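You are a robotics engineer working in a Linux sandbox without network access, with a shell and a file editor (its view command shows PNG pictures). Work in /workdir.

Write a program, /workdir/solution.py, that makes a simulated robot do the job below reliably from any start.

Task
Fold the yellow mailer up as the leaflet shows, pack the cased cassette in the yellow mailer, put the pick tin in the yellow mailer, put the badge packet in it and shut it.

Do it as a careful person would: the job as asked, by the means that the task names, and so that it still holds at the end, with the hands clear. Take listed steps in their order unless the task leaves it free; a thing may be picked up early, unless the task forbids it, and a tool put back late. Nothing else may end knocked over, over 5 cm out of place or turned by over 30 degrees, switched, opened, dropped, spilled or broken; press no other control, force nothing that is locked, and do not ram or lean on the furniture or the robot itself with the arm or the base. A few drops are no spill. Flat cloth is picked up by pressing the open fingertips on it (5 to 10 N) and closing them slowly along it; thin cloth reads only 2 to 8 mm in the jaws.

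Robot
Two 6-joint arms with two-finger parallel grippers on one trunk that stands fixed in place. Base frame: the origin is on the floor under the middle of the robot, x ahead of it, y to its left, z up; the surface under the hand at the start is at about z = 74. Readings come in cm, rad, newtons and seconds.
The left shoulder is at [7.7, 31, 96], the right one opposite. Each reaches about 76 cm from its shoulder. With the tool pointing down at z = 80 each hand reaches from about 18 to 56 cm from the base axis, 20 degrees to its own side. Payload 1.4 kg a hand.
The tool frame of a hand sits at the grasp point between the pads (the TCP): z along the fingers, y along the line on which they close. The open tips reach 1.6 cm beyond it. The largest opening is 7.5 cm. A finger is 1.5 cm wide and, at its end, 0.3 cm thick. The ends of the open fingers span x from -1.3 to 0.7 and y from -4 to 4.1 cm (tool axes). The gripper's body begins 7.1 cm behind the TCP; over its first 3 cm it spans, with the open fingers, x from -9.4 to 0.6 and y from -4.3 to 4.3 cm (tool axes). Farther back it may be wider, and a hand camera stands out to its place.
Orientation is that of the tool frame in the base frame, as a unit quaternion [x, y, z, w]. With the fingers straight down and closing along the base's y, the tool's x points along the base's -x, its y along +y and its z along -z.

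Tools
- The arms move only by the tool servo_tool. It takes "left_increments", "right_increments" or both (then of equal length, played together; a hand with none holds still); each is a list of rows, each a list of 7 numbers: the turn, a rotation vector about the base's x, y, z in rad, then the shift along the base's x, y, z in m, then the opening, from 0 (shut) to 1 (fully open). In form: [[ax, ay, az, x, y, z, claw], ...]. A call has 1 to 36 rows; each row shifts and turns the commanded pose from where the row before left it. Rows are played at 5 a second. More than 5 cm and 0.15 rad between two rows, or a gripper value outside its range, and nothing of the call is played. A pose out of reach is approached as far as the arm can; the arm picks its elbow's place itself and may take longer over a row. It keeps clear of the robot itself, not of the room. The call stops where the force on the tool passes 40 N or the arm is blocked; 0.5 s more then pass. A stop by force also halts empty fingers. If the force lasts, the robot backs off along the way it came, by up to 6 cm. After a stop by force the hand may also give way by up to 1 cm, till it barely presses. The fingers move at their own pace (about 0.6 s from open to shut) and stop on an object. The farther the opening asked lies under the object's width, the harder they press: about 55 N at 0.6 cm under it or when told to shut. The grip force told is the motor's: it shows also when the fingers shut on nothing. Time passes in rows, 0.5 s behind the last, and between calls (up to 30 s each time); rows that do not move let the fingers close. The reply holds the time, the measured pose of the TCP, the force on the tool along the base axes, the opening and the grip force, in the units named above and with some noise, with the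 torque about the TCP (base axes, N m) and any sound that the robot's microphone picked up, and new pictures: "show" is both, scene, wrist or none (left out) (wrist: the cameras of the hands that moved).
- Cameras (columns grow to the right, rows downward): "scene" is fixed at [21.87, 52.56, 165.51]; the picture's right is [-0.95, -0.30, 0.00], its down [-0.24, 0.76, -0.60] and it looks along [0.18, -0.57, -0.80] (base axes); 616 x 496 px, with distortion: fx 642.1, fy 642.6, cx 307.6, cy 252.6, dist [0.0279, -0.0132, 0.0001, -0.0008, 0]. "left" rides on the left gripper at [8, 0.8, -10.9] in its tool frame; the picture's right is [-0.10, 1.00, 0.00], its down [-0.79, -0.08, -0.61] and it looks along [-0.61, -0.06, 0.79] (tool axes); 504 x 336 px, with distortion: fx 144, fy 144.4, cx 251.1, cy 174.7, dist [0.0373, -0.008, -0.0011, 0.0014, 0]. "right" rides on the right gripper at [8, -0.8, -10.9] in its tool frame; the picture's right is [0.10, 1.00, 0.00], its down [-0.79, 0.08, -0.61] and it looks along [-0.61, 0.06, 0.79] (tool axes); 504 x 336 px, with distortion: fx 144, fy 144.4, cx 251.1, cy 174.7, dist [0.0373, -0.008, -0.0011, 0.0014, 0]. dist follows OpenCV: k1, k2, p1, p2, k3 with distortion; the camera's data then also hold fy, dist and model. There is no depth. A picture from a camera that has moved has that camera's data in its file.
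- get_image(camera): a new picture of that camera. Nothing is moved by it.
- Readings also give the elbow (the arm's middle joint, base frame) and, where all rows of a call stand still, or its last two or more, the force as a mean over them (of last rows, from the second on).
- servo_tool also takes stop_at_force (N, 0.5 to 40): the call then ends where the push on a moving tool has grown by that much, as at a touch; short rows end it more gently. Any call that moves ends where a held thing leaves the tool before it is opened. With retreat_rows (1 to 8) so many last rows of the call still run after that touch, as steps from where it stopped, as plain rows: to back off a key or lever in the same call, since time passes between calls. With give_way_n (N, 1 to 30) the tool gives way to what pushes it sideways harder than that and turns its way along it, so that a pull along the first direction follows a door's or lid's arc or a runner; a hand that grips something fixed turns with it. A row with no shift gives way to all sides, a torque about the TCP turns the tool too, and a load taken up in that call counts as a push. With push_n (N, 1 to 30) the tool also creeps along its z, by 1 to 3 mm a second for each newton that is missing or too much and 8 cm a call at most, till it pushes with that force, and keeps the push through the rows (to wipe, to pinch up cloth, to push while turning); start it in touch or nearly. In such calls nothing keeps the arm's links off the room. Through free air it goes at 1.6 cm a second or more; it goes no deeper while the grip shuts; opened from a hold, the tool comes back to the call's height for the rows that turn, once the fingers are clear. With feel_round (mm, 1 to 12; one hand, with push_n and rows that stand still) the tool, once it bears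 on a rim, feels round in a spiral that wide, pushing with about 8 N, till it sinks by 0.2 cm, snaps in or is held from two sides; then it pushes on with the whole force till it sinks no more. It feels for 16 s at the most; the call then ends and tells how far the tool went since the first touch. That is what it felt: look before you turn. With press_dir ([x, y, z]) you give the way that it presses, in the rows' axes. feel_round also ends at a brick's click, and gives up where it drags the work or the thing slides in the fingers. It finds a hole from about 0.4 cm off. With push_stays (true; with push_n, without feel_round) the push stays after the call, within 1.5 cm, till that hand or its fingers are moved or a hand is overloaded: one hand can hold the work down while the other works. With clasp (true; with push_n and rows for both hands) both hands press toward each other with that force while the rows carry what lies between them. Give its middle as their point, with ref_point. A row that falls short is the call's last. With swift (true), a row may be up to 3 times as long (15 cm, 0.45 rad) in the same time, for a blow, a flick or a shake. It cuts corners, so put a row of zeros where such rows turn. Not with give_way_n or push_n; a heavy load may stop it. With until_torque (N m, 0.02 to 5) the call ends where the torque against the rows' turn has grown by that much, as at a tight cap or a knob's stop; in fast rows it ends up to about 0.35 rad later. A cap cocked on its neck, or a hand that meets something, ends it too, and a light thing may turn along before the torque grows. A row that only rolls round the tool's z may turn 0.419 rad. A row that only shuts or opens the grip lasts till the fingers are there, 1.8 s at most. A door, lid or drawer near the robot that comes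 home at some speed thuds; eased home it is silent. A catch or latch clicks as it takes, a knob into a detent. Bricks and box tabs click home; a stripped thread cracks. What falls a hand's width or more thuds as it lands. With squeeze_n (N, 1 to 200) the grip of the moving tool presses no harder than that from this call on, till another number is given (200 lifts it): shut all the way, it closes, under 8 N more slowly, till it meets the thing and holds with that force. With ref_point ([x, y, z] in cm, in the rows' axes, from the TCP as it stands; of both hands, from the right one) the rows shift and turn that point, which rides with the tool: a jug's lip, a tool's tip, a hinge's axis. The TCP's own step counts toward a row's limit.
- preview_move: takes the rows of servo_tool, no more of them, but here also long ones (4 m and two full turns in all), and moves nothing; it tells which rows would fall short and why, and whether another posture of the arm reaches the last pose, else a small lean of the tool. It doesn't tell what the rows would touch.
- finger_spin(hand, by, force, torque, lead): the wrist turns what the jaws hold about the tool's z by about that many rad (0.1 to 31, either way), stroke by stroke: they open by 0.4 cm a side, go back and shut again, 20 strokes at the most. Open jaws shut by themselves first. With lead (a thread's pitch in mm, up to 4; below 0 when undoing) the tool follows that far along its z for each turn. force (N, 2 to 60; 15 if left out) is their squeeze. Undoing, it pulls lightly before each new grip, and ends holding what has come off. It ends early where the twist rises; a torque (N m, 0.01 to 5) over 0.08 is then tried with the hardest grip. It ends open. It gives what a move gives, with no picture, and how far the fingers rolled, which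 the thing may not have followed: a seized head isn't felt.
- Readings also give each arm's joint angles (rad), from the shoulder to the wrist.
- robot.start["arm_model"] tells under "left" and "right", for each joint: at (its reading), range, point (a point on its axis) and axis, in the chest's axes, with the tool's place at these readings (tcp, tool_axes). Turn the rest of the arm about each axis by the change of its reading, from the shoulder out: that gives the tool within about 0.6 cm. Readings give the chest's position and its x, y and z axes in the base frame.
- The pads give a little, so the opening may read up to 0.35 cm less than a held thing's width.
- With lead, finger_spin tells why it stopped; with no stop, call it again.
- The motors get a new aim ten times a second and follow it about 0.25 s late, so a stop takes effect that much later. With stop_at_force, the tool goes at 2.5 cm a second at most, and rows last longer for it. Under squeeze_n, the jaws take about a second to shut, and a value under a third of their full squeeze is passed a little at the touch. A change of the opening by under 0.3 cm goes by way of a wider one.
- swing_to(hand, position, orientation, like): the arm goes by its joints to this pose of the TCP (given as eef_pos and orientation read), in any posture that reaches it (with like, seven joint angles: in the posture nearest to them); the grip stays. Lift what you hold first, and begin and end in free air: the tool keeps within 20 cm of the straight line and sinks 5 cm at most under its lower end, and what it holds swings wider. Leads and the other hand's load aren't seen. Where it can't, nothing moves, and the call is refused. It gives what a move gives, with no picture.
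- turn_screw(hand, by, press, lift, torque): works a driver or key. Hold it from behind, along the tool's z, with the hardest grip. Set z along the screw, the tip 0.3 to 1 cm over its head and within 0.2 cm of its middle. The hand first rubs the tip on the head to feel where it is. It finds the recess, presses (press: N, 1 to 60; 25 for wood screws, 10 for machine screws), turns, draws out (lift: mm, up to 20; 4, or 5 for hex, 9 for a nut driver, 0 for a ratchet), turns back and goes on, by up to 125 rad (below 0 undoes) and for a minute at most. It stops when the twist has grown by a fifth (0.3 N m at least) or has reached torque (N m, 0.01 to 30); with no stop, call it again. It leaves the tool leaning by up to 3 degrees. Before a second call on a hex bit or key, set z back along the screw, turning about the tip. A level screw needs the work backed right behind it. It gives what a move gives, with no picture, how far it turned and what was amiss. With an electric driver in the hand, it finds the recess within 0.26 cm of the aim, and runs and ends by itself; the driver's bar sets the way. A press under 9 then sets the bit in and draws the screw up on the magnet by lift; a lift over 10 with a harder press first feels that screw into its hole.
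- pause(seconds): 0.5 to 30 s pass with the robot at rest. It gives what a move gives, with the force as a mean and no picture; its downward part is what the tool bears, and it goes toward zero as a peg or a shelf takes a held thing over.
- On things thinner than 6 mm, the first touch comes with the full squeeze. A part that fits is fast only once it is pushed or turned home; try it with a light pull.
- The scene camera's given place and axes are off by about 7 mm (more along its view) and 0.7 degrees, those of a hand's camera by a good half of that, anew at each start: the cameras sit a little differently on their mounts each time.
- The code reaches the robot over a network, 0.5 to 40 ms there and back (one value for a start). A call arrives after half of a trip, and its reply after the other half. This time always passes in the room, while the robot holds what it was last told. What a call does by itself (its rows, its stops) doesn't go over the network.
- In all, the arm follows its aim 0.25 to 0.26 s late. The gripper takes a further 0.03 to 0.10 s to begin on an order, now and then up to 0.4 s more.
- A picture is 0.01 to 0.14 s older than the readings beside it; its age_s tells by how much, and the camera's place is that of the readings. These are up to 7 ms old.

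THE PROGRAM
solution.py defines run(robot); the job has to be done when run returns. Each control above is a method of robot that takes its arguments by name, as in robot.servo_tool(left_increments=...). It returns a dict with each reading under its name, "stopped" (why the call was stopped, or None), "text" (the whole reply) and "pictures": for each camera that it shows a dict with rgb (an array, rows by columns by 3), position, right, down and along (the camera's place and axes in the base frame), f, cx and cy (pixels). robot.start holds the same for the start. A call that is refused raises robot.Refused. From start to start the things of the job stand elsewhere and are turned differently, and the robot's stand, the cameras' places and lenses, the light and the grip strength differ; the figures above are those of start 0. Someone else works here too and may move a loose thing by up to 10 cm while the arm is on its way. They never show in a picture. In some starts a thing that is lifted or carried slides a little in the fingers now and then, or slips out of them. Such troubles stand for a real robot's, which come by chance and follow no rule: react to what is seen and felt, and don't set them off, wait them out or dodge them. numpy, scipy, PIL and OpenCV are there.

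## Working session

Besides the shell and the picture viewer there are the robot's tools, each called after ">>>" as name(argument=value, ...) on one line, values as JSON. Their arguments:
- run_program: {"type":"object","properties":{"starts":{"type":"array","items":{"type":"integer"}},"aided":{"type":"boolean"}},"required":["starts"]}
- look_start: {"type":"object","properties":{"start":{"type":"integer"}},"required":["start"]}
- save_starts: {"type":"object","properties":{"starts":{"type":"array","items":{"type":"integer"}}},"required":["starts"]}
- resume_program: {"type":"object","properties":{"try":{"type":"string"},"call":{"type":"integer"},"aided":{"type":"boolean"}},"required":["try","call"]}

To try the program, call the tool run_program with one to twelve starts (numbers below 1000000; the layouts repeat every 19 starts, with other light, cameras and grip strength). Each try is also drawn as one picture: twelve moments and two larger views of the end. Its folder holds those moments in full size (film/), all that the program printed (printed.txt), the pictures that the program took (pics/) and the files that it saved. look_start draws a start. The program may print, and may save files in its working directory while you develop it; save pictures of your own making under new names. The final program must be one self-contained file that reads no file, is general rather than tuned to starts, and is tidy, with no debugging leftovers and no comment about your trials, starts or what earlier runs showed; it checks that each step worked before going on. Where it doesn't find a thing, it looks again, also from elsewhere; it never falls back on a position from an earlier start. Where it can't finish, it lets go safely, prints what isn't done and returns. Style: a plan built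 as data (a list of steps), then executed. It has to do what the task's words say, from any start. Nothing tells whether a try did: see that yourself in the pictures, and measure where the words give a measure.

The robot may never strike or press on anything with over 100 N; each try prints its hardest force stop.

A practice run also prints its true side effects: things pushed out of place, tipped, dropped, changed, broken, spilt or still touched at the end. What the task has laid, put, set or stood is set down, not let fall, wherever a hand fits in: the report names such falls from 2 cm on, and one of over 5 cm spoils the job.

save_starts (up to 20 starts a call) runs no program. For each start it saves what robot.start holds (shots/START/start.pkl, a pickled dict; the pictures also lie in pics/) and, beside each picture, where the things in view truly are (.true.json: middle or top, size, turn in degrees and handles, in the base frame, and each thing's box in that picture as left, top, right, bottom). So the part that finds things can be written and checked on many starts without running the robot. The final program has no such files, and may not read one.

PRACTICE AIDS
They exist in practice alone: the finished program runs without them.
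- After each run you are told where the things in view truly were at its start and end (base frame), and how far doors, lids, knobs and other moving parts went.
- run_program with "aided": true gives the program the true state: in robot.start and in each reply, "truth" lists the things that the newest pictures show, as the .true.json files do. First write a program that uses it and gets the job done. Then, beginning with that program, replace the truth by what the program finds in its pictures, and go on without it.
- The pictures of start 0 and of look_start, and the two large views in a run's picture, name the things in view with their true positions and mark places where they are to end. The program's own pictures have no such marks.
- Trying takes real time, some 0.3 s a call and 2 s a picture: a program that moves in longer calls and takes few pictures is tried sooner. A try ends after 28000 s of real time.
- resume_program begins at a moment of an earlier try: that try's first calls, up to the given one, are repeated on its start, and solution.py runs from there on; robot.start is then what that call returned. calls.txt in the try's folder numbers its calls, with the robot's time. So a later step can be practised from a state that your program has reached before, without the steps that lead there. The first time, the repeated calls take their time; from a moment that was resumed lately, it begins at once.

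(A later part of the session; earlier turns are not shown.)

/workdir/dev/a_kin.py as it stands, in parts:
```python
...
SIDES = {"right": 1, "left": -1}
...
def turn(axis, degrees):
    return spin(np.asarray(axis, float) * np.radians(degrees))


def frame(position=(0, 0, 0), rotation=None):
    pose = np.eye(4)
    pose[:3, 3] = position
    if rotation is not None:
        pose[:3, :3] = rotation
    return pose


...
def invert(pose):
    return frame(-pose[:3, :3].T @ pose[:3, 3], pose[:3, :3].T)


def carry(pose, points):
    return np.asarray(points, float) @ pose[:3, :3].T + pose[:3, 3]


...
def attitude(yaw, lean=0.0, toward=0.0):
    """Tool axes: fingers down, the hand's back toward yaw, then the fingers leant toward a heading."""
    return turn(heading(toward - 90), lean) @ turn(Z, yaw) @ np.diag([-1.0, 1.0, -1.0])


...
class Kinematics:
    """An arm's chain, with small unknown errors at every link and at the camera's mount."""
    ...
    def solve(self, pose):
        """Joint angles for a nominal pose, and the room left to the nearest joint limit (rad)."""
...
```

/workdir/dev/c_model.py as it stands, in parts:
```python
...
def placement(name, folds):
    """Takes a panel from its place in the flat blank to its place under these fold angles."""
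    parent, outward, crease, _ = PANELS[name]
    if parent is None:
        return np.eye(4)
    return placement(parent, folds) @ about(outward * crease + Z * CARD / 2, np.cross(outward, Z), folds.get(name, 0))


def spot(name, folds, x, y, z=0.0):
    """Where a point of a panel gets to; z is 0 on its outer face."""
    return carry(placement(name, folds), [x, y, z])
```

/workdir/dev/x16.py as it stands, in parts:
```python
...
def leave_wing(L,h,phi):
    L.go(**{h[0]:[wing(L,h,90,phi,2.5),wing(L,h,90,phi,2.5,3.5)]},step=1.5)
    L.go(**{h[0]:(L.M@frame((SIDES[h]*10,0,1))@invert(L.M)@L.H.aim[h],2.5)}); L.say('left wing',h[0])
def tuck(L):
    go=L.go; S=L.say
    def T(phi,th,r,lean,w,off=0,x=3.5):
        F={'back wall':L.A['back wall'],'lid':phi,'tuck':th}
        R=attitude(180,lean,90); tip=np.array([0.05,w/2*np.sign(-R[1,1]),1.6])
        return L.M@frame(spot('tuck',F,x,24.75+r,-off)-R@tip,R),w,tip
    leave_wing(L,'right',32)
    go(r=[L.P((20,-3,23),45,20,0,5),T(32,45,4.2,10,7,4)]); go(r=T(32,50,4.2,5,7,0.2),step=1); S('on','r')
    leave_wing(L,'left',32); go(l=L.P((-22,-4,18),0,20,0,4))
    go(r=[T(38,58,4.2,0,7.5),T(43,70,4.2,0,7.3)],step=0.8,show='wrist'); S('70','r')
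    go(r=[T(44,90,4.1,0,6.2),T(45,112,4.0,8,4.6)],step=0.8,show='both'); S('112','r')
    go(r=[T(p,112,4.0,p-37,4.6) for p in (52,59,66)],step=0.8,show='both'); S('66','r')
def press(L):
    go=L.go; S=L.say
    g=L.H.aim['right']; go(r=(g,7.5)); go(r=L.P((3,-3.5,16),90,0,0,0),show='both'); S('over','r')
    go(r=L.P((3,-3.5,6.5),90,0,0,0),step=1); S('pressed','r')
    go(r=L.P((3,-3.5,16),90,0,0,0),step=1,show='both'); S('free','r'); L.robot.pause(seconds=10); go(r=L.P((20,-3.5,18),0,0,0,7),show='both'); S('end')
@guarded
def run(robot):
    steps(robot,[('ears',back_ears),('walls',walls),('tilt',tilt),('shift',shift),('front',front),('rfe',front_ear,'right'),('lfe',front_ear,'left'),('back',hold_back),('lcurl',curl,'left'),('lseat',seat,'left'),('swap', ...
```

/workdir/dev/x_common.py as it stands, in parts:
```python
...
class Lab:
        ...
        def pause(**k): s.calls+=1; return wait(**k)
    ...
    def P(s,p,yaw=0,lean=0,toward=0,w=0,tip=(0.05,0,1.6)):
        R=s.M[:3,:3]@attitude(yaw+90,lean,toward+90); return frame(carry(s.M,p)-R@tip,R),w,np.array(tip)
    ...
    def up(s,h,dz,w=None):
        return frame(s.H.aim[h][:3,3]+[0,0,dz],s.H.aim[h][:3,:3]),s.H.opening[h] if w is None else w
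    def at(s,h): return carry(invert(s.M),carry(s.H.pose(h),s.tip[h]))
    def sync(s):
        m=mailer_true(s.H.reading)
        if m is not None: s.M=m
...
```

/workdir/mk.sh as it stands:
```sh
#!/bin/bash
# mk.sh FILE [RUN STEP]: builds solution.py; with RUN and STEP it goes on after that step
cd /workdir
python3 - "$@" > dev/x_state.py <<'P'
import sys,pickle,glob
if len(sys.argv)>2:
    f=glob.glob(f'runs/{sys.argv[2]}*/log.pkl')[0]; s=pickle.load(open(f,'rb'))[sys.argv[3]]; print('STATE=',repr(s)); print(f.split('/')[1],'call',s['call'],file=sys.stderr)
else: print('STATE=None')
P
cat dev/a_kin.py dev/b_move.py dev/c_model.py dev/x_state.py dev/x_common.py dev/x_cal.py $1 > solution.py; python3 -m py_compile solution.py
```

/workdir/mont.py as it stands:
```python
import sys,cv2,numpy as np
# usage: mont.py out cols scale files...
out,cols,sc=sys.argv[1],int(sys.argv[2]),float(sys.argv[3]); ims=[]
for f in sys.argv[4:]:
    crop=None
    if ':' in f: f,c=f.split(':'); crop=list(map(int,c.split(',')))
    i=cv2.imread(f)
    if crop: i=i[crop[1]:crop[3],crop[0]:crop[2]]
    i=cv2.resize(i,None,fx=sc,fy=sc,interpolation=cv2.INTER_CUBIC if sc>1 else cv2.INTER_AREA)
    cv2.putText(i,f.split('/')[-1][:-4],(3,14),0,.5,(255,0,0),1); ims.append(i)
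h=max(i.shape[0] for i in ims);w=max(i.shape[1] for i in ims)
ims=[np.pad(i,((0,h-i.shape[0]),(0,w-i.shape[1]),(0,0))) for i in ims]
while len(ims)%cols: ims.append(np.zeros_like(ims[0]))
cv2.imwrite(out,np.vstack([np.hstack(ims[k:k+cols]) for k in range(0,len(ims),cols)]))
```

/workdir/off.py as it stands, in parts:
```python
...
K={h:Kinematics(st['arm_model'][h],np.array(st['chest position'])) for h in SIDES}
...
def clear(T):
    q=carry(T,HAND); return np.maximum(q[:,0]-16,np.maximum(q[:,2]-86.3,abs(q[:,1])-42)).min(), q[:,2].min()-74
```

>>> resume_program(try="055_start6", call=189, aided=true)

```text
start 6: the program ran to its end; ended at 429 s after 22 calls; force stops 0; side effects: mailer lid is still touched; mailer flap is still touched; picture: runs/056_start6/film.png
truly, at the start (base frame, cm): yellow mailer middle [32.6, -3.9, 74.1], turned -103.0 degrees; cased cassette middle [50.3, -36.3, 77.4], turned -44.0 degrees; yellow mailer inside top [33.0, -3.9, 74.3], turned -103.0 degrees; pick tin middle [27.3, 22.3, 74.8], turned -118.0 degrees; badge packet middle [37.1, 27.4, 74.8], turned -1.0 degrees; yellow mailer right outer wall middle [29.5, -16.5, 74.1], turned to -0.0 degrees (shut 90.0, open 0.0); yellow mailer right wall top middle [28.6, -20.4, 74.1], turned to 0.0 degrees (shut 90.0, open 0.0); yellow mailer right back ear middle [39.0, -17.4, 74.1], turned to 0.0 degrees (shut 90.0, open 0.0); yellow mailer right front ear middle [20.7, -13.0, 74.1], turned to -0.0 degrees (shut 90.0, open 0.0); yellow mailer left front ear middle [26.1, 9.7, 74.1], turned to -0.0 degrees (shut 90.0, open 0.0); yellow mailer left wall top middle [36.5, 12.7, 74.1], turned to 0.0 degrees (shut 90.0, open 0.0); yellow mailer right inner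 wall middle [27.7, -24.2, 74.1], turned to 0.0 degrees (shut 90.0, open 0.0); yellow mailer left outer wall middle [35.6, 8.8, 74.1], turned to -0.0 degrees (shut 90.0, open 0.0); yellow mailer back wall middle [41.9, -6.1, 74.1], turned to -0.0 degrees (shut 90.0, open 0.0); yellow mailer left inner wall middle [37.4, 16.5, 74.1], turned to 0.0 degrees (shut 90.0, open 0.0); yellow mailer front wall middle [23.3, -1.6, 74.1], turned to -0.0 degrees (shut 90.0, open 0.0)
truly, at the end (base frame, cm): yellow mailer middle [36.3, -13.2, 76.0], turned -158.0 degrees; cased cassette middle [38.1, -19.2, 77.8], turned 22.0 degrees; yellow mailer inside top [36.5, -13.6, 76.0], turned -158.0 degrees; pick tin middle [33.6, -15.3, 76.7], turned 112.0 degrees; badge packet middle [39.8, -12.7, 76.7], turned -68.0 degrees; yellow mailer tuck flap middle [40.1, -22.4, 94.5], turned to 52.4 degrees (shut 90.0, open 0.0); yellow mailer right lid wing middle [30.2, -24.7, 86.9], turned to 48.4 degrees (shut 90.0, open 0.0); yellow mailer lid middle [40.2, -22.7, 86.3], turned to 7.5 degrees (shut 90.0, open 0.0); yellow mailer right wall top middle [28.8, -18.8, 82.9], turned to 89.2 degrees (shut 90.0, open 0.0); yellow mailer right inner wall middle [28.8, -17.6, 79.5], turned to 90.3 degrees (shut 90.0, open 0.0); yellow mailer right outer wall middle [28.1, -17.8, 79.5], turned to 89.6 degrees (shut 90.0, open 0.0); yellow mailer back wall middle [39.0, -19.8, 77.5], turned to 84.0 degrees (shut 90.0, open 0.0); yellow mailer left lid wing middle [48.9, -17.2, 86.8], turned to 43.5 degrees (shut 90.0, open 0.0); yellow mailer right front ear middle [27.2, -14.6, 80.5], turned to 89.5 degrees (shut 90.0, open 0.0); yellow mailer front wall middle [34.5, -8.9, 81.3], turned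 to 86.2 degrees (shut 90.0, open 0.0); yellow mailer left wall top middle [45.5, -11.9, 82.9], turned to 83.7 degrees (shut 90.0, open 0.0)
truly, parts that move: yellow mailer right outer wall turns from 90 (shut) to 0 (open) degrees: -0 at the start, -0 to 89.6 on the way, 89.6 at the end; yellow mailer right wall top turns from 90 (shut) to 0 (open) degrees: 0 at the start, 0 to 89.4 on the way, 89.2 at the end; yellow mailer right back ear turns from 90 (shut) to 0 (open) degrees: 0 at the start, 0 to 89.5 on the way, 89.5 at the end; yellow mailer right front ear turns from 90 (shut) to 0 (open) degrees: -0 at the start, -0 to 89.5 on the way, 89.5 at the end; yellow mailer left front ear turns from 90 (shut) to 0 (open) degrees: -0 at the start, -0 to 90 on the way, 89.5 at the end; yellow mailer left wall top turns from 90 (shut) to 0 (open) degrees: 0 at the start, 0 to 84.1 on the way, 83.7 at the end; yellow mailer right inner wall turns from 90 (shut) to 0 (open) degrees: 0 at the start, 0 to 90.3 on the way, 90.3 at the end; yellow mailer left outer wall turns from 90 (shut) to 0 (open) degrees: -0 at the start, -0 to 90.3 on the way, 89.6 at the end
# wings
pinch[192] r(13.2,6.5,14.3 F-0,-2,-0 w0.2) l(-12.9,6.4,14.4 F-1,-1,-0 w0.2) llw8 rlw9 l1
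92[193] r(8.2,2.7,14.8 F4,-4,-1 w0.2) l(-8.0,2.5,14.8 F-2,-1,-0 w0.2) llw88 rlw93 l-0 M0.5,0.3,2,t0
16[194] r(8.2,0.8,13.4 F-3,6,0 w0.2) l(-7.8,0.7,13.5 F0,1,3 w0.2) rlw94 l15 M0.6,0.4,2,t0
32[195] r(8.2,-0.7,11.7 F-0,-0,3 w0.2) l(-8.1,-0.7,11.6 F2,2,4 w0.2) M0.4,0.4,2,t1
# tuck
left wing[197] r(18.6,-4.2,13.5 F1,3,-5 w2.5) l31 rlw85 M-0.1,0.1,1,t1
on[199] r(4.2,-2.6,19.3 F5,-6,-2 w7.0) tf48 M-0.2,0.0,1,t0
left wing[201] l(-18.4,-4.3,13.2 F2,1,-1 w2.5) tf52 llw84 M-0.2,-0.1,0,t0
70[203] r(4.1,-3.7,15.6 F3,-4,-1 w7.3) tf59 rlw51 l14 llw51 M-0.4,-1.9,0,t0
112[204] r(3.9,-2.1,14.2 F-3,3,7 w5.5) tf65 M-0.6,-3.3,0,t1
LAG right 4.1
66[205] r(3.6,-1.6,12.5 F1,1,10 w5.5) l20 tf84 llw48 M-1.0,-3.3,-2,t0
# press
over[207] r(3.6,-4.1,15.3 F5,-3,-4 w5.3) l4 tf64 llw44 M-0.3,-9.0,0,t3
pressed[208] r(2.9,-2.6,6.5 F4,-0,4 w5.2) l22 rlw48 tf108 M-1.8,-17.6,0,t60
free[209] r(3.4,-4.2,15.0 F2,-3,-4 w5.2) l3 tf64 M-0.5,-9.3,1,t3
end[211] tf52 l8 M10.0,-2.3,-66,t18
```

```bash
cd /workdir && ls runs/056_start6/pics runs/056_start6/film
```

```text
runs/056_start6/film:
00_354s.png
01_373s.png
02_378s.png
03_387s.png
04_389s.png
05_406s.png
06_406s.png
07_408s.png
08_410s.png
09_416s.png
10_429s.png
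11_429s.png

runs/056_start6/pics:
242_left.json
242_left.png
242_right.json
242_right.png
242_scene.json
242_scene.png
246_left.json
246_left.png
246_right.json
246_right.png
246_scene.json
246_scene.png
248_left.json
248_left.png
248_right.json
248_right.png
248_scene.json
248_scene.png
256_right.json
256_right.png
257_right.json
257_right.png
257_scene.json
257_scene.png
258_right.json
258_right.png
258_scene.json
258_scene.png
260_right.json
260_right.png
260_scene.json
260_scene.png
262_right.json
262_right.png
262_scene.json
262_scene.png
264_right.json
264_right.png
264_scene.json
264_scene.png
```

View /workdir/runs/056_start6/film.png

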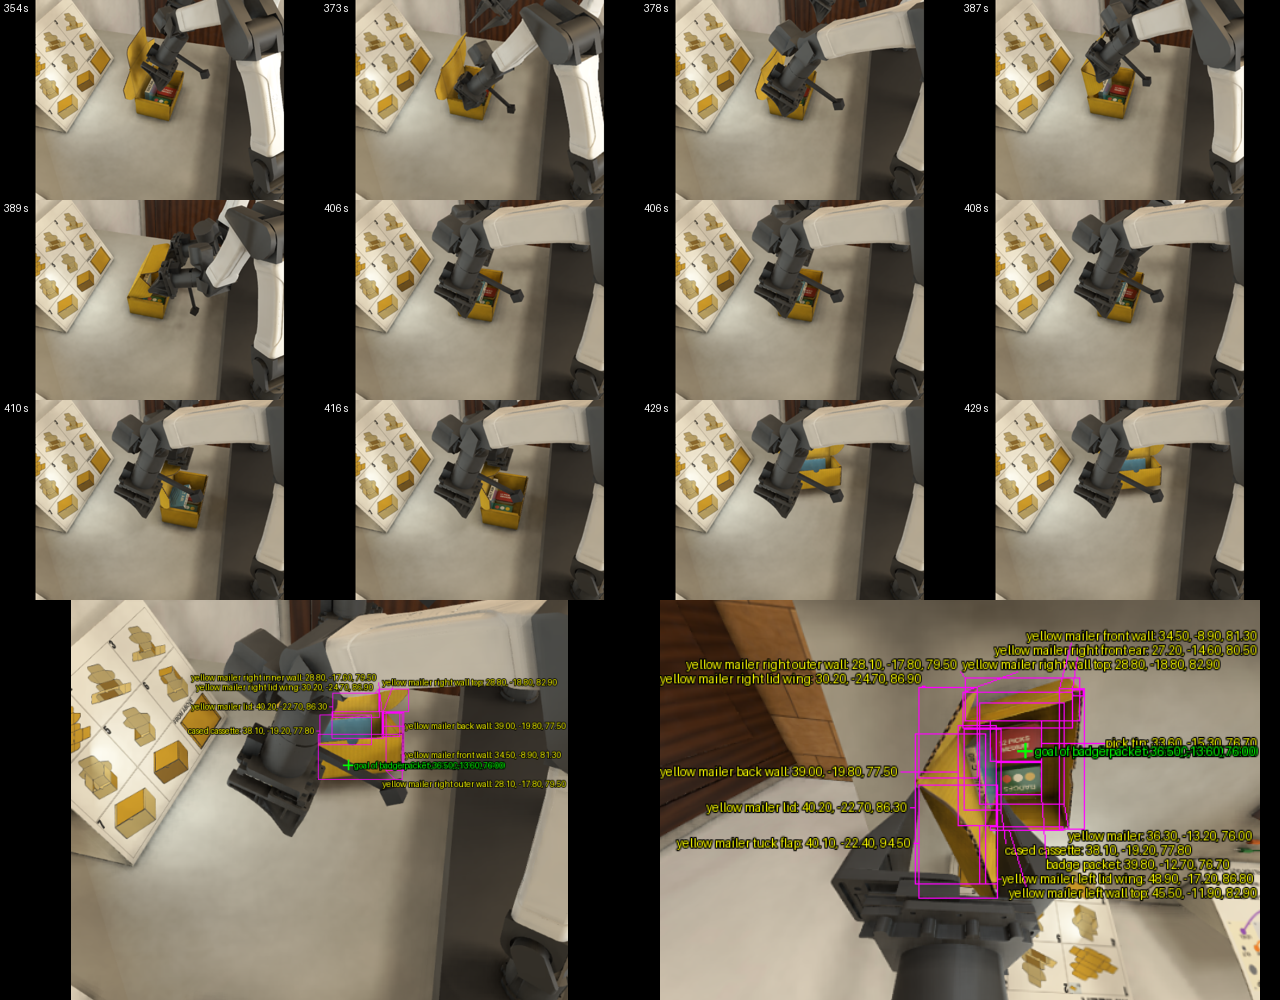

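```bash
cd /workdir && cp dev/x16.py dev/x17.py && python3 - <<'P'
s=open('dev/x17.py').read()
a=s.index("def tuck(L):"); b=s.index("def press(L):")
s=s[:a]+'''def tuck(L):
    go=L.go; S=L.say
    def T(phi,th,r,lean,w,off=0,x=0):
        F={'back wall':L.A['back wall'],'lid':phi,'tuck':th}
        R=attitude(90,lean,90); tip=np.array([0.05,0,1.6])
        return L.M@frame(spot('tuck',F,x,24.75+r,-off)-R@tip,R),w,tip
    leave_wing(L,'right',32)
    go(r=[L.P((20,-3,23),0,20,0,0),T(32,45,3,15,0,4,2)]); go(r=T(32,50,3,15,0,0.2,2),step=1); S('on','r')
    leave_wing(L,'left',32); go(l=L.P((-22,-4,18),0,20,0,4)); L.sync()
    for p in (36,40,45,50,56,62,70):
        go(r=T(p,52+(p-32)/4,3,15,0,0.2,2),step=0.8); S(str(p),'r')
    go(r=L.up('right',12),step=1,show='both'); S('free','r')
'''+s[b:]
s=s.replace(",('press',press)]","]")
open('dev/x17.py','w').write(s)
P
./mk.sh dev/x17.py 056 wings
```

```text
056_start6 call 195
```

>>> resume_program(try="056_start6", call=195, aided=true)

```text
start 6: the program ran to its end; ended at 412 s after 15 calls; force stops 0; side effects: none; picture: runs/057_start6/film.png
truly, at the start (base frame, cm): yellow mailer middle [32.6, -3.9, 74.1], turned -103.0 degrees; cased cassette middle [50.3, -36.3, 77.4], turned -44.0 degrees; yellow mailer inside top [33.0, -3.9, 74.3], turned -103.0 degrees; pick tin middle [27.3, 22.3, 74.8], turned -118.0 degrees; badge packet middle [37.1, 27.4, 74.8], turned -1.0 degrees; yellow mailer right outer wall middle [29.5, -16.5, 74.1], turned to -0.0 degrees (shut 90.0, open 0.0); yellow mailer right wall top middle [28.6, -20.4, 74.1], turned to 0.0 degrees (shut 90.0, open 0.0); yellow mailer right back ear middle [39.0, -17.4, 74.1], turned to 0.0 degrees (shut 90.0, open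 0.0); yellow mailer right front ear middle [20.7, -13.0, 74.1], turned to -0.0 degrees (shut 90.0, open 0.0); yellow mailer left front ear middle [26.1, 9.7, 74.1], turned to -0.0 degrees (shut 90.0, open 0.0); yellow mailer left wall top middle [36.5, 12.7, 74.1], turned to 0.0 degrees (shut 90.0, open 0.0); yellow mailer right inner wall middle [27.7, -24.2, 74.1], turned to 0.0 degrees (shut 90.0, open 0.0); yellow mailer left outer wall middle [35.6, 8.8, 74.1], turned to -0.0 degrees (shut 90.0, open 0.0); yellow mailer back wall middle [41.9, -6.1, 74.1], turned to -0.0 degrees (shut 90.0, open 0.0); yellow mailer left inner wall middle [37.4, 16.5, 74.1], turned to 0.0 degrees (shut 90.0, open 0.0); yellow mailer front wall middle [23.3, -1.6, 74.1], turned to -0.0 degrees (shut 90.0, open 0.0)
truly, at the end (base frame, cm): yellow mailer middle [42.3, -4.1, 74.1], turned -89.0 degrees; cased cassette middle [45.4, -4.5, 77.7], turned 90.0 degrees; yellow mailer inside top [42.7, -4.1, 74.3], turned -89.0 degrees; pick tin middle [40.5, -7.2, 75.1], turned 178.0 degrees; badge packet middle [41.0, -0.8, 75.1], turned 1.0 degrees; yellow mailer tuck flap middle [38.8, -4.1, 91.0], turned to 45.3 degrees (shut 90.0, open 0.0); yellow mailer lid middle [45.5, -4.1, 86.0], turned to 42.7 degrees (shut 90.0, open 0.0); yellow mailer right lid wing middle [43.5, -12.4, 84.4], turned to 87.9 degrees (shut 90.0, open 0.0); yellow mailer left lid wing middle [43.3, 4.2, 84.4], turned to 87.9 degrees (shut 90.0, open 0.0); yellow mailer left wall top middle [42.2, 4.9, 81.5], turned to 82.7 degrees (shut 90.0, open 0.0); yellow mailer right wall top middle [42.5, -13.1, 81.5], turned to 89.3 degrees (shut 90.0, open 0.0); yellow mailer front wall middle [36.2, -4.2, 77.8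], turned to 86.2 degrees (shut 90.0, open 0.0); yellow mailer left front ear middle [38.7, 4.9, 77.8], turned to 89.5 degrees (shut 90.0, open 0.0); yellow mailer left outer wall middle [42.2, 5.2, 77.8], turned to 89.6 degrees (shut 90.0, open 0.0); yellow mailer left inner wall middle [42.2, 4.5, 77.9], turned to 96.7 degrees (shut 90.0, open 0.0); yellow mailer right front ear middle [39.0, -13.2, 77.8], turned to 89.5 degrees (shut 90.0, open 0.0)
truly, parts that move: yellow mailer right outer wall turns from 90 (shut) to 0 (open) degrees: -0 at the start, -0 to 89.6 on the way, 89.6 at the end; yellow mailer right wall top turns from 90 (shut) to 0 (open) degrees: 0 at the start, 0 to 89.3 on the way, 89.3 at the end; yellow mailer right back ear turns from 90 (shut) to 0 (open) degrees: 0 at the start, 0 to 89.5 on the way, 89.5 at the end; yellow mailer right front ear turns from 90 (shut) to 0 (open) degrees: -0 at the start, -0 to 89.5 on the way, 89.5 at the end; yellow mailer left front ear turns from 90 (shut) to 0 (open) degrees: -0 at the start, -0 to 89.5 on the way, 89.5 at the end; yellow mailer left wall top turns from 90 (shut) to 0 (open) degrees: 0 at the start, 0 to 82.7 on the way, 82.7 at the end; yellow mailer right inner wall turns from 90 (shut) to 0 (open) degrees: 0 at the start, 0 to 90.1 on the way, 90.1 at the end; yellow mailer left outer wall turns from 90 (shut) to 0 (open) degrees: -0 at the start, -0 to 89.6 on the way, 89.6 at the end
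# tuck
left wing[197] r(18.6,-4.2,13.5 F2,3,-5 w2.5) l31 rlw85 M-0.1,0.1,1,t1
on[199] r(2.6,-1.4,19.1 F-4,5,3 w0.0) tf48 M-0.2,0.0,1,t0
left wing[201] l(-18.4,-4.3,13.3 F4,2,-2 w2.5) tf50 llw86 M-0.2,0.0,1,t0
36[203] r(2.6,-1.8,18.2 F-2,4,2 w0.0) tf66
40[204] r(2.5,-2.4,17.6 F-4,6,3 w0.0) tf73 l29 llw84
45[205] r(2.4,-3.1,16.8 F-1,3,3 w0.0) tf78 llw86 M0.0,0.1,-1,t0
50[206] r(2.4,-4.1,15.7 F-3,6,3 w0.0) l36 rlw87 M0.0,0.1,-1,t0
56[207] r(2.5,-5.1,14.5 F-1,3,6 w0.0) l43 llw88 M0.0,0.1,-1,t0
62[208] r(2.6,-5.9,13.1 F-6,5,3 w0.0) l50 M0.0,0.1,-1,t0
70[209] r(2.6,-6.6,11.5 F-0,-0,2 w0.0) l58 M0.0,0.1,-1,t0
free[210] r(2.5,-6.8,22.5 F1,-1,-2 w0.0) tf45 l43
```

```bash
cd /workdir && python3 - <<'P'
s=open('dev/x17.py').read()
a=s.index("def press(L):"); b=s.index("@guarded")
s=s[:a]+'''def press(L):
    go=L.go; S=L.say; x=1.0; b=L.A['back wall']; p0=L.A['lid']
    def fork(front,rear):
        d=rear-front; w=np.linalg.norm(d); R=attitude(180,np.degrees(np.arctan2(d[2],d[1])),90); tip=np.array([0.05,w/2*np.sign(-R[1,1]),1.6])
        return L.M@frame(front-R@tip,R),w,tip
    F=lambda phi,th:{'back wall':b,'lid':phi,'tuck':th}
    fr=lambda phi,th,r=4.2:spot('tuck',F(phi,th),x,24.75+r,0)
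    re=lambda phi,a=4.2:spot('lid',F(phi,0),x,24.75-a,0)
    def lv(front,w,lean=4): return fork(front,front+w*np.array([0,np.cos(np.radians(lean)),np.sin(np.radians(lean))]))
    go(r=lv(fr(p0,45)+4*Z,7.3)); go(r=lv(fr(p0,50),7.3),step=1); S('on','r')
    go(r=lv(fr(45,65),7.0),step=0.6); S('65','r')
    go(r=lv(fr(47,80),6.3),step=0.6); S('80','r')
    go(r=lv(fr(48,92),5.8),step=0.6); S('92','r')
    for th in (104,114,124):
        go(r=fork(fr(48,th),re(48)),step=0.6); S(str(th),'r')
    for p in (55,62,68):
        go(r=fork(fr(p,124),re(p)),step=0.6,show='both' if p==68 else 'none'); S(str(p),'r')
    back=lambda phi,w,lean:fork(re(phi)-w*np.array([0,np.cos(np.radians(lean)),np.sin(np.radians(lean))]),re(phi))
    go(r=back(69,5,25),step=0.6); S('open','r')
    go(r=back(72,7.4,4),step=0.6); S('open','r')
    go(r=back(82,7.4,4),step=0.6); S('82','r')
    go(r=back(100,7.4,4),step=0.6); S('100','r')
    go(r=L.up('right',10),step=1,show='both'); S('free','r'); L.robot.pause(seconds=20); go(r=L.P((20,-3.5,18),0,0,0,7),show='both'); S('end')
'''+s[b:]
s=s.replace("('tuck',tuck)]","('tuck',tuck),('press',press)]")
open('dev/x17.py','w').write(s)
P
./mk.sh dev/x17.py 057 tuck
```

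```text
057_start6 call 210
```

>>> resume_program(try="057_start6", call=210, aided=true)

```text
start 6: the program ran to its end; ended at 457 s after 18 calls; force stops 0; side effects: none; picture: runs/058_start6/film.png
truly, at the start (base frame, cm): yellow mailer middle [32.6, -3.9, 74.1], turned -103.0 degrees; cased cassette middle [50.3, -36.3, 77.4], turned -44.0 degrees; yellow mailer inside top [33.0, -3.9, 74.3], turned -103.0 degrees; pick tin middle [27.3, 22.3, 74.8], turned -118.0 degrees; badge packet middle [37.1, 27.4, 74.8], turned -1.0 degrees; yellow mailer right outer wall middle [29.5, -16.5, 74.1], turned to -0.0 degrees (shut 90.0, open 0.0); yellow mailer right wall top middle [28.6, -20.4, 74.1], turned to 0.0 degrees (shut 90.0, open 0.0); yellow mailer right back ear middle [39.0, -17.4, 74.1], turned to 0.0 degrees (shut 90.0, open 0.0); yellow mailer right front ear middle [20.7, -13.0, 74.1], turned to -0.0 degrees (shut 90.0, open 0.0); yellow mailer left front ear middle [26.1, 9.7, 74.1], turned to -0.0 degrees (shut 90.0, open 0.0); yellow mailer left wall top middle [36.5, 12.7, 74.1], turned to 0.0 degrees (shut 90.0, open 0.0); yellow mailer right inner wall middle [27.7, -24.2, 74.1], turned to 0.0 degrees (shut 90.0, open 0.0); yellow mailer left outer wall middle [35.6, 8.8, 74.1], turned to -0.0 degrees (shut 90.0, open 0.0); yellow mailer back wall middle [41.9, -6.1, 74.1], turned to -0.0 degrees (shut 90.0, open 0.0); yellow mailer left inner wall middle [37.4, 16.5, 74.1], turned to 0.0 degrees (shut 90.0, open 0.0); yellow mailer front wall middle [23.3, -1.6, 74.1], turned to -0.0 degrees (shut 90.0, open 0.0)
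truly, at the end (base frame, cm): yellow mailer middle [45.4, -3.9, 74.1], turned -89.0 degrees; cased cassette middle [48.3, -4.3, 77.7], turned 91.0 degrees; yellow mailer inside top [45.8, -3.9, 74.3], turned -89.0 degrees; pick tin middle [43.4, -7.1, 75.1], turned 179.0 degrees; badge packet middle [43.8, -0.5, 75.1], turned 1.0 degrees; yellow mailer right wall top middle [45.5, -12.9, 81.5], turned to 89.3 degrees (shut 90.0, open 0.0); yellow mailer right lid wing middle [45.8, -12.2, 81.3], turned to 88.7 degrees (shut 90.0, open 0.0); yellow mailer left wall top middle [45.2, 5.1, 81.5], turned to 82.7 degrees (shut 90.0, open 0.0); yellow mailer right front ear middle [42.0, -13.0, 77.8], turned to 89.5 degrees (shut 90.0, open 0.0); yellow mailer left lid wing middle [45.5, 4.4, 81.3], turned to 88.7 degrees (shut 90.0, open 0.0); yellow mailer right outer wall middle [45.5, -13.3, 77.8], turned to 89.6 degrees (shut 90.0, open 0.0); yellow mailer right inner wall middle [45.5, -12.5, 77.9], turned to 90.2 degrees (shut 90.0, open 0.0); yellow mailer left front ear middle [41.7, 5.0, 77.8], turned to 89.5 degrees (shut 90.0, open 0.0); yellow mailer left outer wall middle [45.2, 5.4, 77.8], turned to 89.6 degrees (shut 90.0, open 0.0); yellow mailer right back ear middle [49.2, -12.9, 77.9], turned to 89.5 degrees (shut 90.0, open 0.0); yellow mailer left inner wall middle [45.2, 4.7, 77.9], turned to 96.7 degrees (shut 90.0, open 0.0)
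truly, parts that move: yellow mailer right outer wall turns from 90 (shut) to 0 (open) degrees: -0 at the start, -0 to 89.6 on the way, 89.6 at the end; yellow mailer right wall top turns from 90 (shut) to 0 (open) degrees: 0 at the start, 0 to 89.3 on the way, 89.3 at the end; yellow mailer right back ear turns from 90 (shut) to 0 (open) degrees: 0 at the start, 0 to 89.5 on the way, 89.5 at the end; yellow mailer right front ear turns from 90 (shut) to 0 (open) degrees: -0 at the start, -0 to 89.5 on the way, 89.5 at the end; yellow mailer left front ear turns from 90 (shut) to 0 (open) degrees: -0 at the start, -0 to 89.5 on the way, 89.5 at the end; yellow mailer left wall top turns from 90 (shut) to 0 (open) degrees: 0 at the start, 0 to 82.7 on the way, 82.7 at the end; yellow mailer right inner wall turns from 90 (shut) to 0 (open) degrees: 0 at the start, 0 to 90.2 on the way, 90.2 at the end; yellow mailer left outer wall turns from 90 (shut) to 0 (open) degrees: -0 at the start, -0 to 89.6 on the way, 89.6 at the end
# press
on[212] r(1.7,-4.8,16.6 F-3,4,1 w7.3) tf55
65[213] r(1.7,-5.0,15.5 F-2,2,2 w7.0) tf63 l45
80[214] r(1.7,-5.1,14.2 F-4,4,2 w6.2) tf70 l48 M0.0,0.3,-1,t0
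92[215] r(1.8,-4.9,13.6 F-0,0,4 w5.8) tf72 l50 M0.0,0.5,0,t0
104[216] r(1.8,-4.4,13.3 F1,-2,4 w5.4) tf74 l52 M0.0,0.7,0,t0
114[217] r(1.8,-3.6,12.5 F-2,3,3 w4.8) tf79 l57 M0.0,1.4,0,t0
124[218] r(1.9,-3.0,11.9 F-1,-0,3 w4.2) tf75 l62 M-0.1,2.2,1,t0
55[219] r(1.9,-3.5,10.6 F3,-4,1 w4.2) l68 M-0.1,2.2,1,t0
62[220] r(1.7,-3.4,9.5 F-4,2,1 w4.2) tf69 l75 M-0.2,2.8,1,t0
68[221] r(1.7,-3.5,8.6 F-1,2,4 w4.2) tf66 l79 M-0.1,3.1,0,t0
open[222] r(1.5,-4.5,8.8 F3,-2,1 w5.0) tf52 M-0.1,3.1,0,t0
open[223] r(1.3,-6.8,10.2 F4,-2,1 w7.4) tf45 l74 M-0.1,3.1,0,t0
82[224] r(1.2,-7.1,9.4 F-0,0,4 w7.4) l79 M-0.1,3.1,0,t0
100[225] r(1.3,-7.4,7.5 F2,-3,5 w7.4) tf32 l90 M-0.1,3.1,0,t0
free[226] r(1.8,-8.2,15.9 F-4,4,-1 w7.4) tf35 l72 M-0.1,3.1,0,t0
end[228] M-0.1,3.1,0,t0
```

```bash
cd /workdir && cat off.py; cat > t1.py <<'P'
exec(open('dev/a_kin.py').read()); exec(open('dev/c_model.py').read())
np.set_printoptions(precision=2,suppress=True)
rows=[(-4.8,16.6,55,43,0),(-5.0,15.5,63,45,0),(-5.1,14.2,70,48,.3),(-4.9,13.6,72,50,.5),(-4.4,13.3,74,52,.7),(-3.6,12.5,79,57,1.4),(-3.0,11.9,75,62,2.2),(-3.5,10.6,75,68,2.2),(-3.4,9.5,69,75,2.8),(-3.5,8.6,66,79,3.1),
(-1.4,19.1,48,31,0),(-1.8,18.2,66,31,0),(-2.4,17.6,73,29,0),(-3.1,16.8,78,29,.1),(-4.1,15.7,78,36,.1),(-5.1,14.5,78,43,.1),(-5.9,13.1,78,50,.1),(-6.6,11.5,78,58,.1)]
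for y,z,th,ph,my in rows:
    T=placement('tuck',{'back wall':87,'lid':ph,'tuck':th}); p=carry(invert(T),[0,y-my,z]); print(y,z,th,ph,'r',round(p[1]-24.75,2),'off',round(-p[2],2))
P
python3 t1.py; grep -h "back wall" runs/058_start6/*.txt | head -3; ls runs/058_start6 runs/058_start6/pics; python3 mont.py v/a.png 4 0.6 runs/058_start6/film/0[1-8]*.png
```

```text
# offline helpers
import pickle
exec(open('dev/a_kin.py').read()); exec(open('dev/c_model.py').read())
np.set_printoptions(precision=2,suppress=True,linewidth=200)
st=pickle.load(open('shots/6/start.pkl','rb'))
K={h:Kinematics(st['arm_model'][h],np.array(st['chest position'])) for h in SIDES}
HAND=np.array([[x,y,z] for x in(-9.4,0.6) for y in(-4.3,4.3) for z in(-7.1,-10)]+[[x,y,z] for x in(6.7,9.3) for y in(-2,2) for z in(-9.6,-12.2)]+[[x,y,-20] for x in(-7.4,-1.4) for y in(-3,3)])
def clear(T):
    q=carry(T,HAND); return np.maximum(q[:,0]-16,np.maximum(q[:,2]-86.3,abs(q[:,1])-42)).min(), q[:,2].min()-74
-4.8 16.6 55 43 r 3.62 off 0.48
-5.0 15.5 63 45 r 3.57 off 0.26
-5.1 14.2 70 48 r 3.78 off 0.06
-4.9 13.6 72 50 r 3.66 off -0.08
-4.4 13.3 74 52 r 3.17 off -0.14
-3.6 12.5 79 57 r 2.6 off -0.09
-3.0 11.9 75 62 r 2.17 off -0.12
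-3.5 10.6 75 68 r 2.29 off -0.1
-3.4 9.5 69 75 r 2.12 off 0.06
-3.5 8.6 66 79 r 2.32 off 0.16
-1.4 19.1 48 31 r 2.55 off 0.72
-1.8 18.2 66 31 r 2.61 off 0.6
-2.4 17.6 73 29 r 3.61 off 0.2
-3.1 16.8 78 29 r 4.53 off -0.07
-4.1 15.7 78 36 r 4.42 off 0.02
-5.1 14.5 78 43 r 4.42 off 0.18
-5.9 13.1 78 50 r 4.41 off 0.23
-6.6 11.5 78 58 r 4.32 off 0.38
runs/058_start6:
calls.txt
film
film.png
log.pkl
pics
printed.txt
solution.py

runs/058_start6/pics:
268_right.json
268_right.png
268_scene.json
268_scene.png
279_right.json
279_right.png
279_scene.json
279_scene.png
284_right.json
284_right.png
284_scene.json
284_scene.png
286_right.json
286_right.png
286_scene.json
286_scene.png
```

View /workdir/v/a.png

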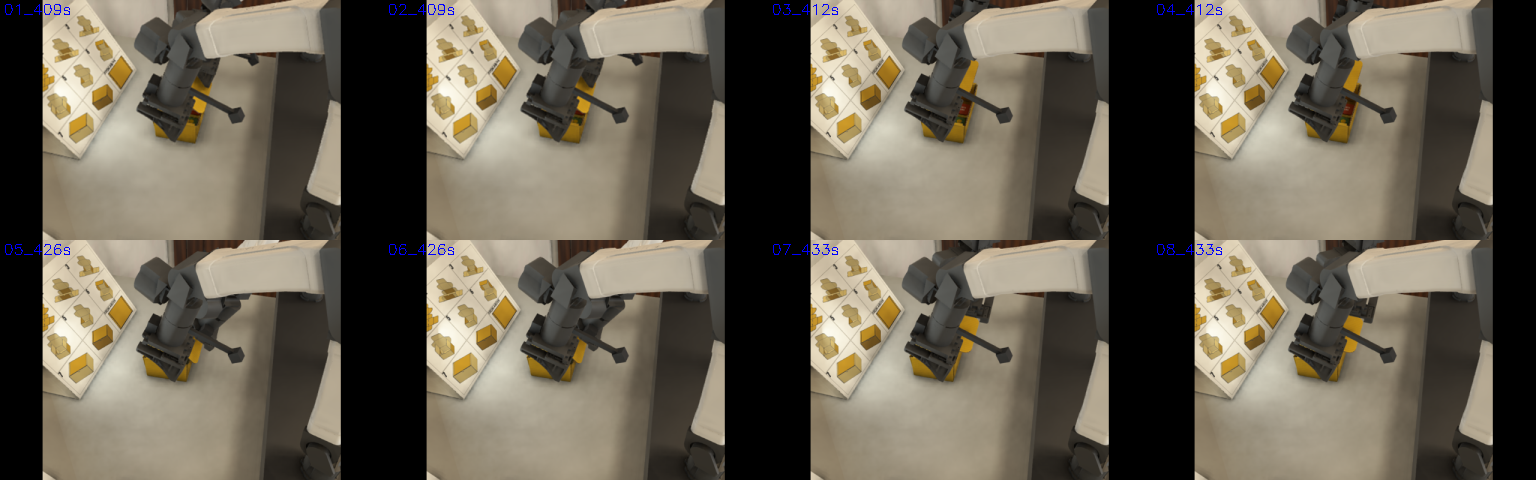

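```bash
cd /workdir && python3 - <<'P'
s=open('dev/x17.py').read()
a=s.index("def press(L):"); b=s.index("@guarded")
s=s[:a]+'''def press(L):
    go=L.go; S=L.say; x=0
    def A(y,z): return L.P((3,y,z),-90,40,-90,7.5,(0.05,0,1.6))
    go(l=[L.P((-16,10,16),-60,30,-90,7.5),A(13.2,12),A(13.2,4.5)]); S('behind','l')
    go(l=A(9.5,4.5),step=0.7); S('stop','l'); L.sync()
    bias=np.zeros(3)
    def B(y,z,lean,w=7.5,tag='',**k):
        R=turn(X,lean)@turn(Y,20)@attitude(180); tip=np.array([0.7,w/2,1.6]); p=np.array([x,y,z])
        go(r=(L.M@frame(p+bias-R@tip,R),w,tip),**k); bias[1:]=np.clip(bias+0.7*(p-L.at('right')),-2,2)[1:]; S(tag,'r')
    B(-6,20,15,tag='over'); B(-6,15.8,15,step=1,tag='on')
    for y,z in ((-6.1,14),(-5.5,12.3),(-4.3,11),(-4.1,10.5)): B(y,z,15,step=0.6)
    B(-4.1,9.8,7,step=0.6); B(-4.2,9.1,0,step=0.6,show='both')
    bias[:]=0; B(-7.6,10,0,step=0.6); B(-8,8.5,0,step=0.6); B(-8,6.3,0,step=0.6,tag='shut')
    go(r=L.up('right',10),step=1,show='both'); S('free','r'); go(l=[A(13,4.5),A(13,14)]); L.robot.pause(seconds=20); go(r=L.P((20,-3.5,18),0,0,0,7),show='both'); S('end')
'''+s[b:]
open('dev/x17.py','w').write(s)
P
./mk.sh dev/x17.py 057 tuck; cat > t1.py <<'P'
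exec(open('off.py').read())
M=frame((42.3,-4.1,74),turn(Z,-89))
for y,z in((13.2,12),(13.2,4.5),(9.5,4.5)):
  for lean in (30,40,50):
    R=M[:3,:3]@attitude(0,lean,0); T=frame(carry(M,(3,y,z))-R@[0,0,1.6],R); print(y,z,lean,K['left'].solve(T)[1].round(2),np.round(clear(T),1))
for y,z,lean in((-6,20,15),(-4.1,10.5,15),(-4.2,9,0),(-8,16,0)):
    R=turn(X,lean)@turn(Y,20)@attitude(180); T=M@frame([0,y,z]-R@[.7,3.75,1.6],R); print(R[:,1],R[:,2],K['right'].solve(T)[1].round(2))
P
python3 t1.py
```

```text
13.2 12 30 -0.87 [35.1 17. ]
13.2 12 40 -0.44 [35.1 14.6]
13.2 12 50 -0.04 [35.1 12.1]
13.2 4.5 30 -0.61 [35.1  9.5]
13.2 4.5 40 -0.22 [35.1  7.1]
13.2 4.5 50 0.14 [35.1  4.6]
9.5 4.5 30 -0.11 [31.4  9.5]
9.5 4.5 40 0.28 [31.4  7.1]
9.5 4.5 50 0.63 [31.4  4.6]
[-0.   -0.97 -0.26] [-0.34  0.24 -0.91] 0.68
[-0.   -0.97 -0.26] [-0.34  0.24 -0.91] 1.01
[-0. -1.  0.] [-0.34  0.   -0.94] 0.72
[-0. -1.  0.] [-0.34  0.   -0.94] 0.56057_start6 call 210
```

```bash
cd /workdir && cat > t1.py <<'P'
exec(open('off.py').read())
for xc in (42.3,39):
 for yc in (-4,0):
  M=frame((xc,yc,74),turn(Z,-90))
  for y,z in((11.5,11),(11.5,4.5),(8.5,4.5)):
    o=[]
    for lean in (30,40,50):
      R=M[:3,:3]@attitude(0,lean,0); T=frame(carry(M,(3,y,z))-R@[0,0,1.6],R); o.append(K['left'].solve(T)[1].round(2))
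    print(xc,yc,y,z,o)
def wing(M,h,a,phi,back=0,d=4.5,u=7.0,lean=48):
    sg=SIDES[h]; n=h+' lid wing'; F={'back wall':87,'lid':phi,n:a}
    z=-np.cos(np.radians(lean))*Y-sg*np.sin(np.radians(lean))*X; y=sg*Z
    R=np.c_[np.cross(y,z),y,z]
    if (R[:,0]@X)*sg<0: R=R*[-1,-1,1]
    Q=placement(n,F)[:3,:3]@R
    return M@frame(spot(n,F,sg*(8.18+d),13.2+u,0.15)-Q@[0,0,1.6+back],Q)
for xc in (42,40,38):
  M=frame((xc,-2,74),turn(Z,-90))
  for lean in (48,40,32):
    print(xc,lean,[ (min(K[h].solve(wing(M,h,*p,lean=lean))[1] for h in SIDES).round(2)) for p in ((18,0,5),(14,0),(50,0),(92,0),(92,32),(92,40),(92,32,3.5))], np.round(clear(wing(M,'left',92,32,3.5,lean=lean)),1), carry(wing(M,'left',92,32,3.5,lean=lean),Kinematics.WRIST).round(1))
P
python3 t1.py
```

```text
42.3 -4 11.5 11 [np.float64(-0.61), np.float64(-0.19), np.float64(0.19)]
42.3 -4 11.5 4.5 [np.float64(-0.4), np.float64(-0.01), np.float64(0.33)]
42.3 -4 8.5 4.5 [np.float64(-0.0), np.float64(0.38), np.float64(0.72)]
42.3 0 11.5 11 [np.float64(-0.31), np.float64(0.05), np.float64(0.39)]
42.3 0 11.5 4.5 [np.float64(-0.1), np.float64(0.24), np.float64(0.53)]
42.3 0 8.5 4.5 [np.float64(0.3), np.float64(0.63), np.float64(0.78)]
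39 -4 11.5 11 [np.float64(-0.17), np.float64(0.24), np.float64(0.62)]
39 -4 11.5 4.5 [np.float64(0.04), np.float64(0.42), np.float64(0.76)]
39 -4 8.5 4.5 [np.float64(0.41), np.float64(0.79), np.float64(0.83)]
39 0 11.5 11 [np.float64(0.13), np.float64(0.49), np.float64(0.78)]
39 0 11.5 4.5 [np.float64(0.34), np.float64(0.67), np.float64(0.78)]
39 0 8.5 4.5 [np.float64(0.71), np.float64(0.95), np.float64(0.79)]
42 48 [np.float64(0.77), np.float64(0.76), np.float64(0.91), np.float64(1.0), np.float64(0.39), np.float64(-0.11), np.float64(0.32)] [6.  5.6] [20.7  5.6 94.6]
42 40 [np.float64(0.65), np.float64(0.76), np.float64(1.08), np.float64(1.06), np.float64(0.47), np.float64(0.32), np.float64(0.41)] [5.4 7.9] [22.2  5.7 97.3]
42 32 [np.float64(0.52), np.float64(0.63), np.float64(1.0), np.float64(0.86), np.float64(0.57), np.float64(0.45), np.float64(0.52)] [ 5.3 10.3] [24.   5.8 99.8]
40 48 [np.float64(0.77), np.float64(0.77), np.float64(0.83), np.float64(0.94), np.float64(0.35), np.float64(-0.14), np.float64(0.28)] [4.  5.6] [18.7  5.6 94.6]
40 40 [np.float64(0.69), np.float64(0.8), np.float64(0.99), np.float64(1.07), np.float64(0.42), np.float64(0.32), np.float64(0.37)] [3.4 7.9] [20.2  5.7 97.3]
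40 32 [np.float64(0.56), np.float64(0.68), np.float64(1.03), np.float64(0.88), np.float64(0.52), np.float64(0.4), np.float64(0.48)] [ 3.3 10.3] [22.   5.8 99.8]
38 48 [np.float64(0.77), np.float64(0.77), np.float64(0.75), np.float64(0.88), np.float64(0.3), np.float64(-0.17), np.float64(0.25)] [2.  5.6] [16.7  5.6 94.6]
38 40 [np.float64(0.71), np.float64(0.84), np.float64(0.91), np.float64(1.02), np.float64(0.38), np.float64(0.29), np.float64(0.34)] [1.4 7.9] [18.2  5.7 97.3]
38 32 [np.float64(0.59), np.float64(0.72), np.float64(1.05), np.float64(0.89), np.float64(0.48), np.float64(0.36), np.float64(0.45)] [ 1.3 10.3] [20.   5.8 99.8]
```

```bash
cd /workdir && python3 - <<'P'
s=open('dev/x17.py').read()
s=s.replace("def A(y,z): return L.P((3,y,z),-90,40,-90,7.5,(0.05,0,1.6))","def A(y,z): return L.P((3,y,z),-90,48,-90,5.5,(0.05,0,1.6))")
s=s.replace("A(13.2,12),A(13.2,4.5)]); S('behind','l')","A(11.5,11),A(11.5,5)]); S('behind','l')").replace("L.P((-16,10,16),-60,30,-90,7.5)","L.P((-14,9,15),-60,40,-90,5.5)")
s=s.replace("go(l=A(9.5,4.5),step=0.7)","go(l=A(7.5,5),step=0.7)").replace("go(l=[A(13,4.5),A(13,14)])","go(l=[A(12,5),A(12,12)])")
open('dev/x17.py','w').write(s)
P
./mk.sh dev/x17.py 057 tuck
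```

```text
057_start6 call 210
```

>>> resume_program(try="057_start6", call=210, aided=true)

```text
start 6: the program ran to its end; ended at 412 s after 0 calls; force stops 0; side effects: none; picture: runs/059_start6/film.png
truly, at the start (base frame, cm): yellow mailer middle [32.6, -3.9, 74.1], turned -103.0 degrees; cased cassette middle [50.3, -36.3, 77.4], turned -44.0 degrees; yellow mailer inside top [33.0, -3.9, 74.3], turned -103.0 degrees; pick tin middle [27.3, 22.3, 74.8], turned -118.0 degrees; badge packet middle [37.1, 27.4, 74.8], turned -1.0 degrees; yellow mailer right outer wall middle [29.5, -16.5, 74.1], turned to -0.0 degrees (shut 90.0, open 0.0); yellow mailer right wall top middle [28.6, -20.4, 74.1], turned to 0.0 degrees (shut 90.0, open 0.0); yellow mailer right back ear middle [39.0, -17.4, 74.1], turned to 0.0 degrees (shut 90.0, open 0.0); yellow mailer right front ear middle [20.7, -13.0, 74.1], turned to -0.0 degrees (shut 90.0, open 0.0); yellow mailer left front ear middle [26.1, 9.7, 74.1], turned to -0.0 degrees (shut 90.0, open 0.0); yellow mailer left wall top middle [36.5, 12.7, 74.1], turned to 0.0 degrees (shut 90.0, open 0.0); yellow mailer right inner wall middle [27.7, -24.2, 74.1], turned to 0.0 degrees (shut 90.0, open 0.0); yellow mailer left outer wall middle [35.6, 8.8, 74.1], turned to -0.0 degrees (shut 90.0, open 0.0); yellow mailer back wall middle [41.9, -6.1, 74.1], turned to -0.0 degrees (shut 90.0, open 0.0); yellow mailer left inner wall middle [37.4, 16.5, 74.1], turned to 0.0 degrees (shut 90.0, open 0.0); yellow mailer front wall middle [23.3, -1.6, 74.1], turned to -0.0 degrees (shut 90.0, open 0.0)
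truly, at the end (base frame, cm): yellow mailer middle [42.3, -4.1, 74.1], turned -89.0 degrees; cased cassette middle [45.4, -4.5, 77.7], turned 90.0 degrees; yellow mailer inside top [42.7, -4.1, 74.3], turned -89.0 degrees; pick tin middle [40.5, -7.2, 75.1], turned 178.0 degrees; badge packet middle [41.0, -0.8, 75.1], turned 1.0 degrees; yellow mailer tuck flap middle [38.8, -4.1, 91.0], turned to 45.3 degrees (shut 90.0, open 0.0); yellow mailer lid middle [45.5, -4.1, 86.0], turned to 42.7 degrees (shut 90.0, open 0.0); yellow mailer right lid wing middle [43.5, -12.4, 84.4], turned to 87.9 degrees (shut 90.0, open 0.0); yellow mailer left lid wing middle [43.3, 4.2, 84.4], turned to 87.9 degrees (shut 90.0, open 0.0); yellow mailer left wall top middle [42.2, 4.9, 81.5], turned to 82.7 degrees (shut 90.0, open 0.0); yellow mailer right wall top middle [42.5, -13.1, 81.5], turned to 89.3 degrees (shut 90.0, open 0.0); yellow mailer front wall middle [36.2, -4.2, 77.8], turned to 86.2 degrees (shut 90.0, open 0.0); yellow mailer left front ear middle [38.7, 4.9, 77.8], turned to 89.5 degrees (shut 90.0, open 0.0); yellow mailer left outer wall middle [42.2, 5.2, 77.8], turned to 89.6 degrees (shut 90.0, open 0.0); yellow mailer left inner wall middle [42.2, 4.5, 77.9], turned to 96.7 degrees (shut 90.0, open 0.0); yellow mailer right front ear middle [39.0, -13.2, 77.8], turned to 89.5 degrees (shut 90.0, open 0.0)
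truly, parts that move: yellow mailer right outer wall turns from 90 (shut) to 0 (open) degrees: -0 at the start, -0 to -0 on the way, -0 at the end; yellow mailer right wall top turns from 90 (shut) to 0 (open) degrees: 0 at the start, 0 to 89.3 on the way, 89.3 at the end; yellow mailer right back ear turns from 90 (shut) to 0 (open) degrees: 0 at the start, 0 to 0 on the way, 0 at the end; yellow mailer right front ear turns from 90 (shut) to 0 (open) degrees: -0 at the start, -0 to 89.5 on the way, 89.5 at the end; yellow mailer left front ear turns from 90 (shut) to 0 (open) degrees: -0 at the start, -0 to 89.5 on the way, 89.5 at the end; yellow mailer left wall top turns from 90 (shut) to 0 (open) degrees: 0 at the start, 0 to 82.7 on the way, 82.7 at the end; yellow mailer right inner wall turns from 90 (shut) to 0 (open) degrees: 0 at the start, 0 to 0 on the way, 0 at the end; yellow mailer left outer wall turns from 90 (shut) to 0 (open) degrees: -0 at the start, -0 to 89.6 on the way, 89.6 at the end
# press
FAIL Trouble('the left hand cannot reach [54.  1. 87.] (array([ 0.4 ,  1.18,  0.49,  1.17,  0.88, -0.82]), np.float64(-0.017262074611785305))') [('run', 606), ('steps', 392), ('press', 593)]
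```

```bash
cd /workdir && python3 - <<'P'
s=open('dev/x17.py').read()
s=s.replace("def A(y,z): return L.P((3,y,z),-90,48,-90,5.5,(0.05,0,1.6))","def A(y,z,x=3): return L.P((x,y,z),-90,50,-90,5.5,(0.05,0,1.6))")
s=s.replace("[L.P((-14,9,15),-60,40,-90,5.5),A(11.5,11),A(11.5,5)]","[A(9,11,-15),A(11.5,6,-13),A(11.5,5)]").replace("go(l=[A(12,5),A(12,12)])","go(l=[A(11.5,5),A(11.5,7,-14)])")
open('dev/x17.py','w').write(s)
P
./mk.sh dev/x17.py 057 tuck
```

```text
057_start6 call 210
```

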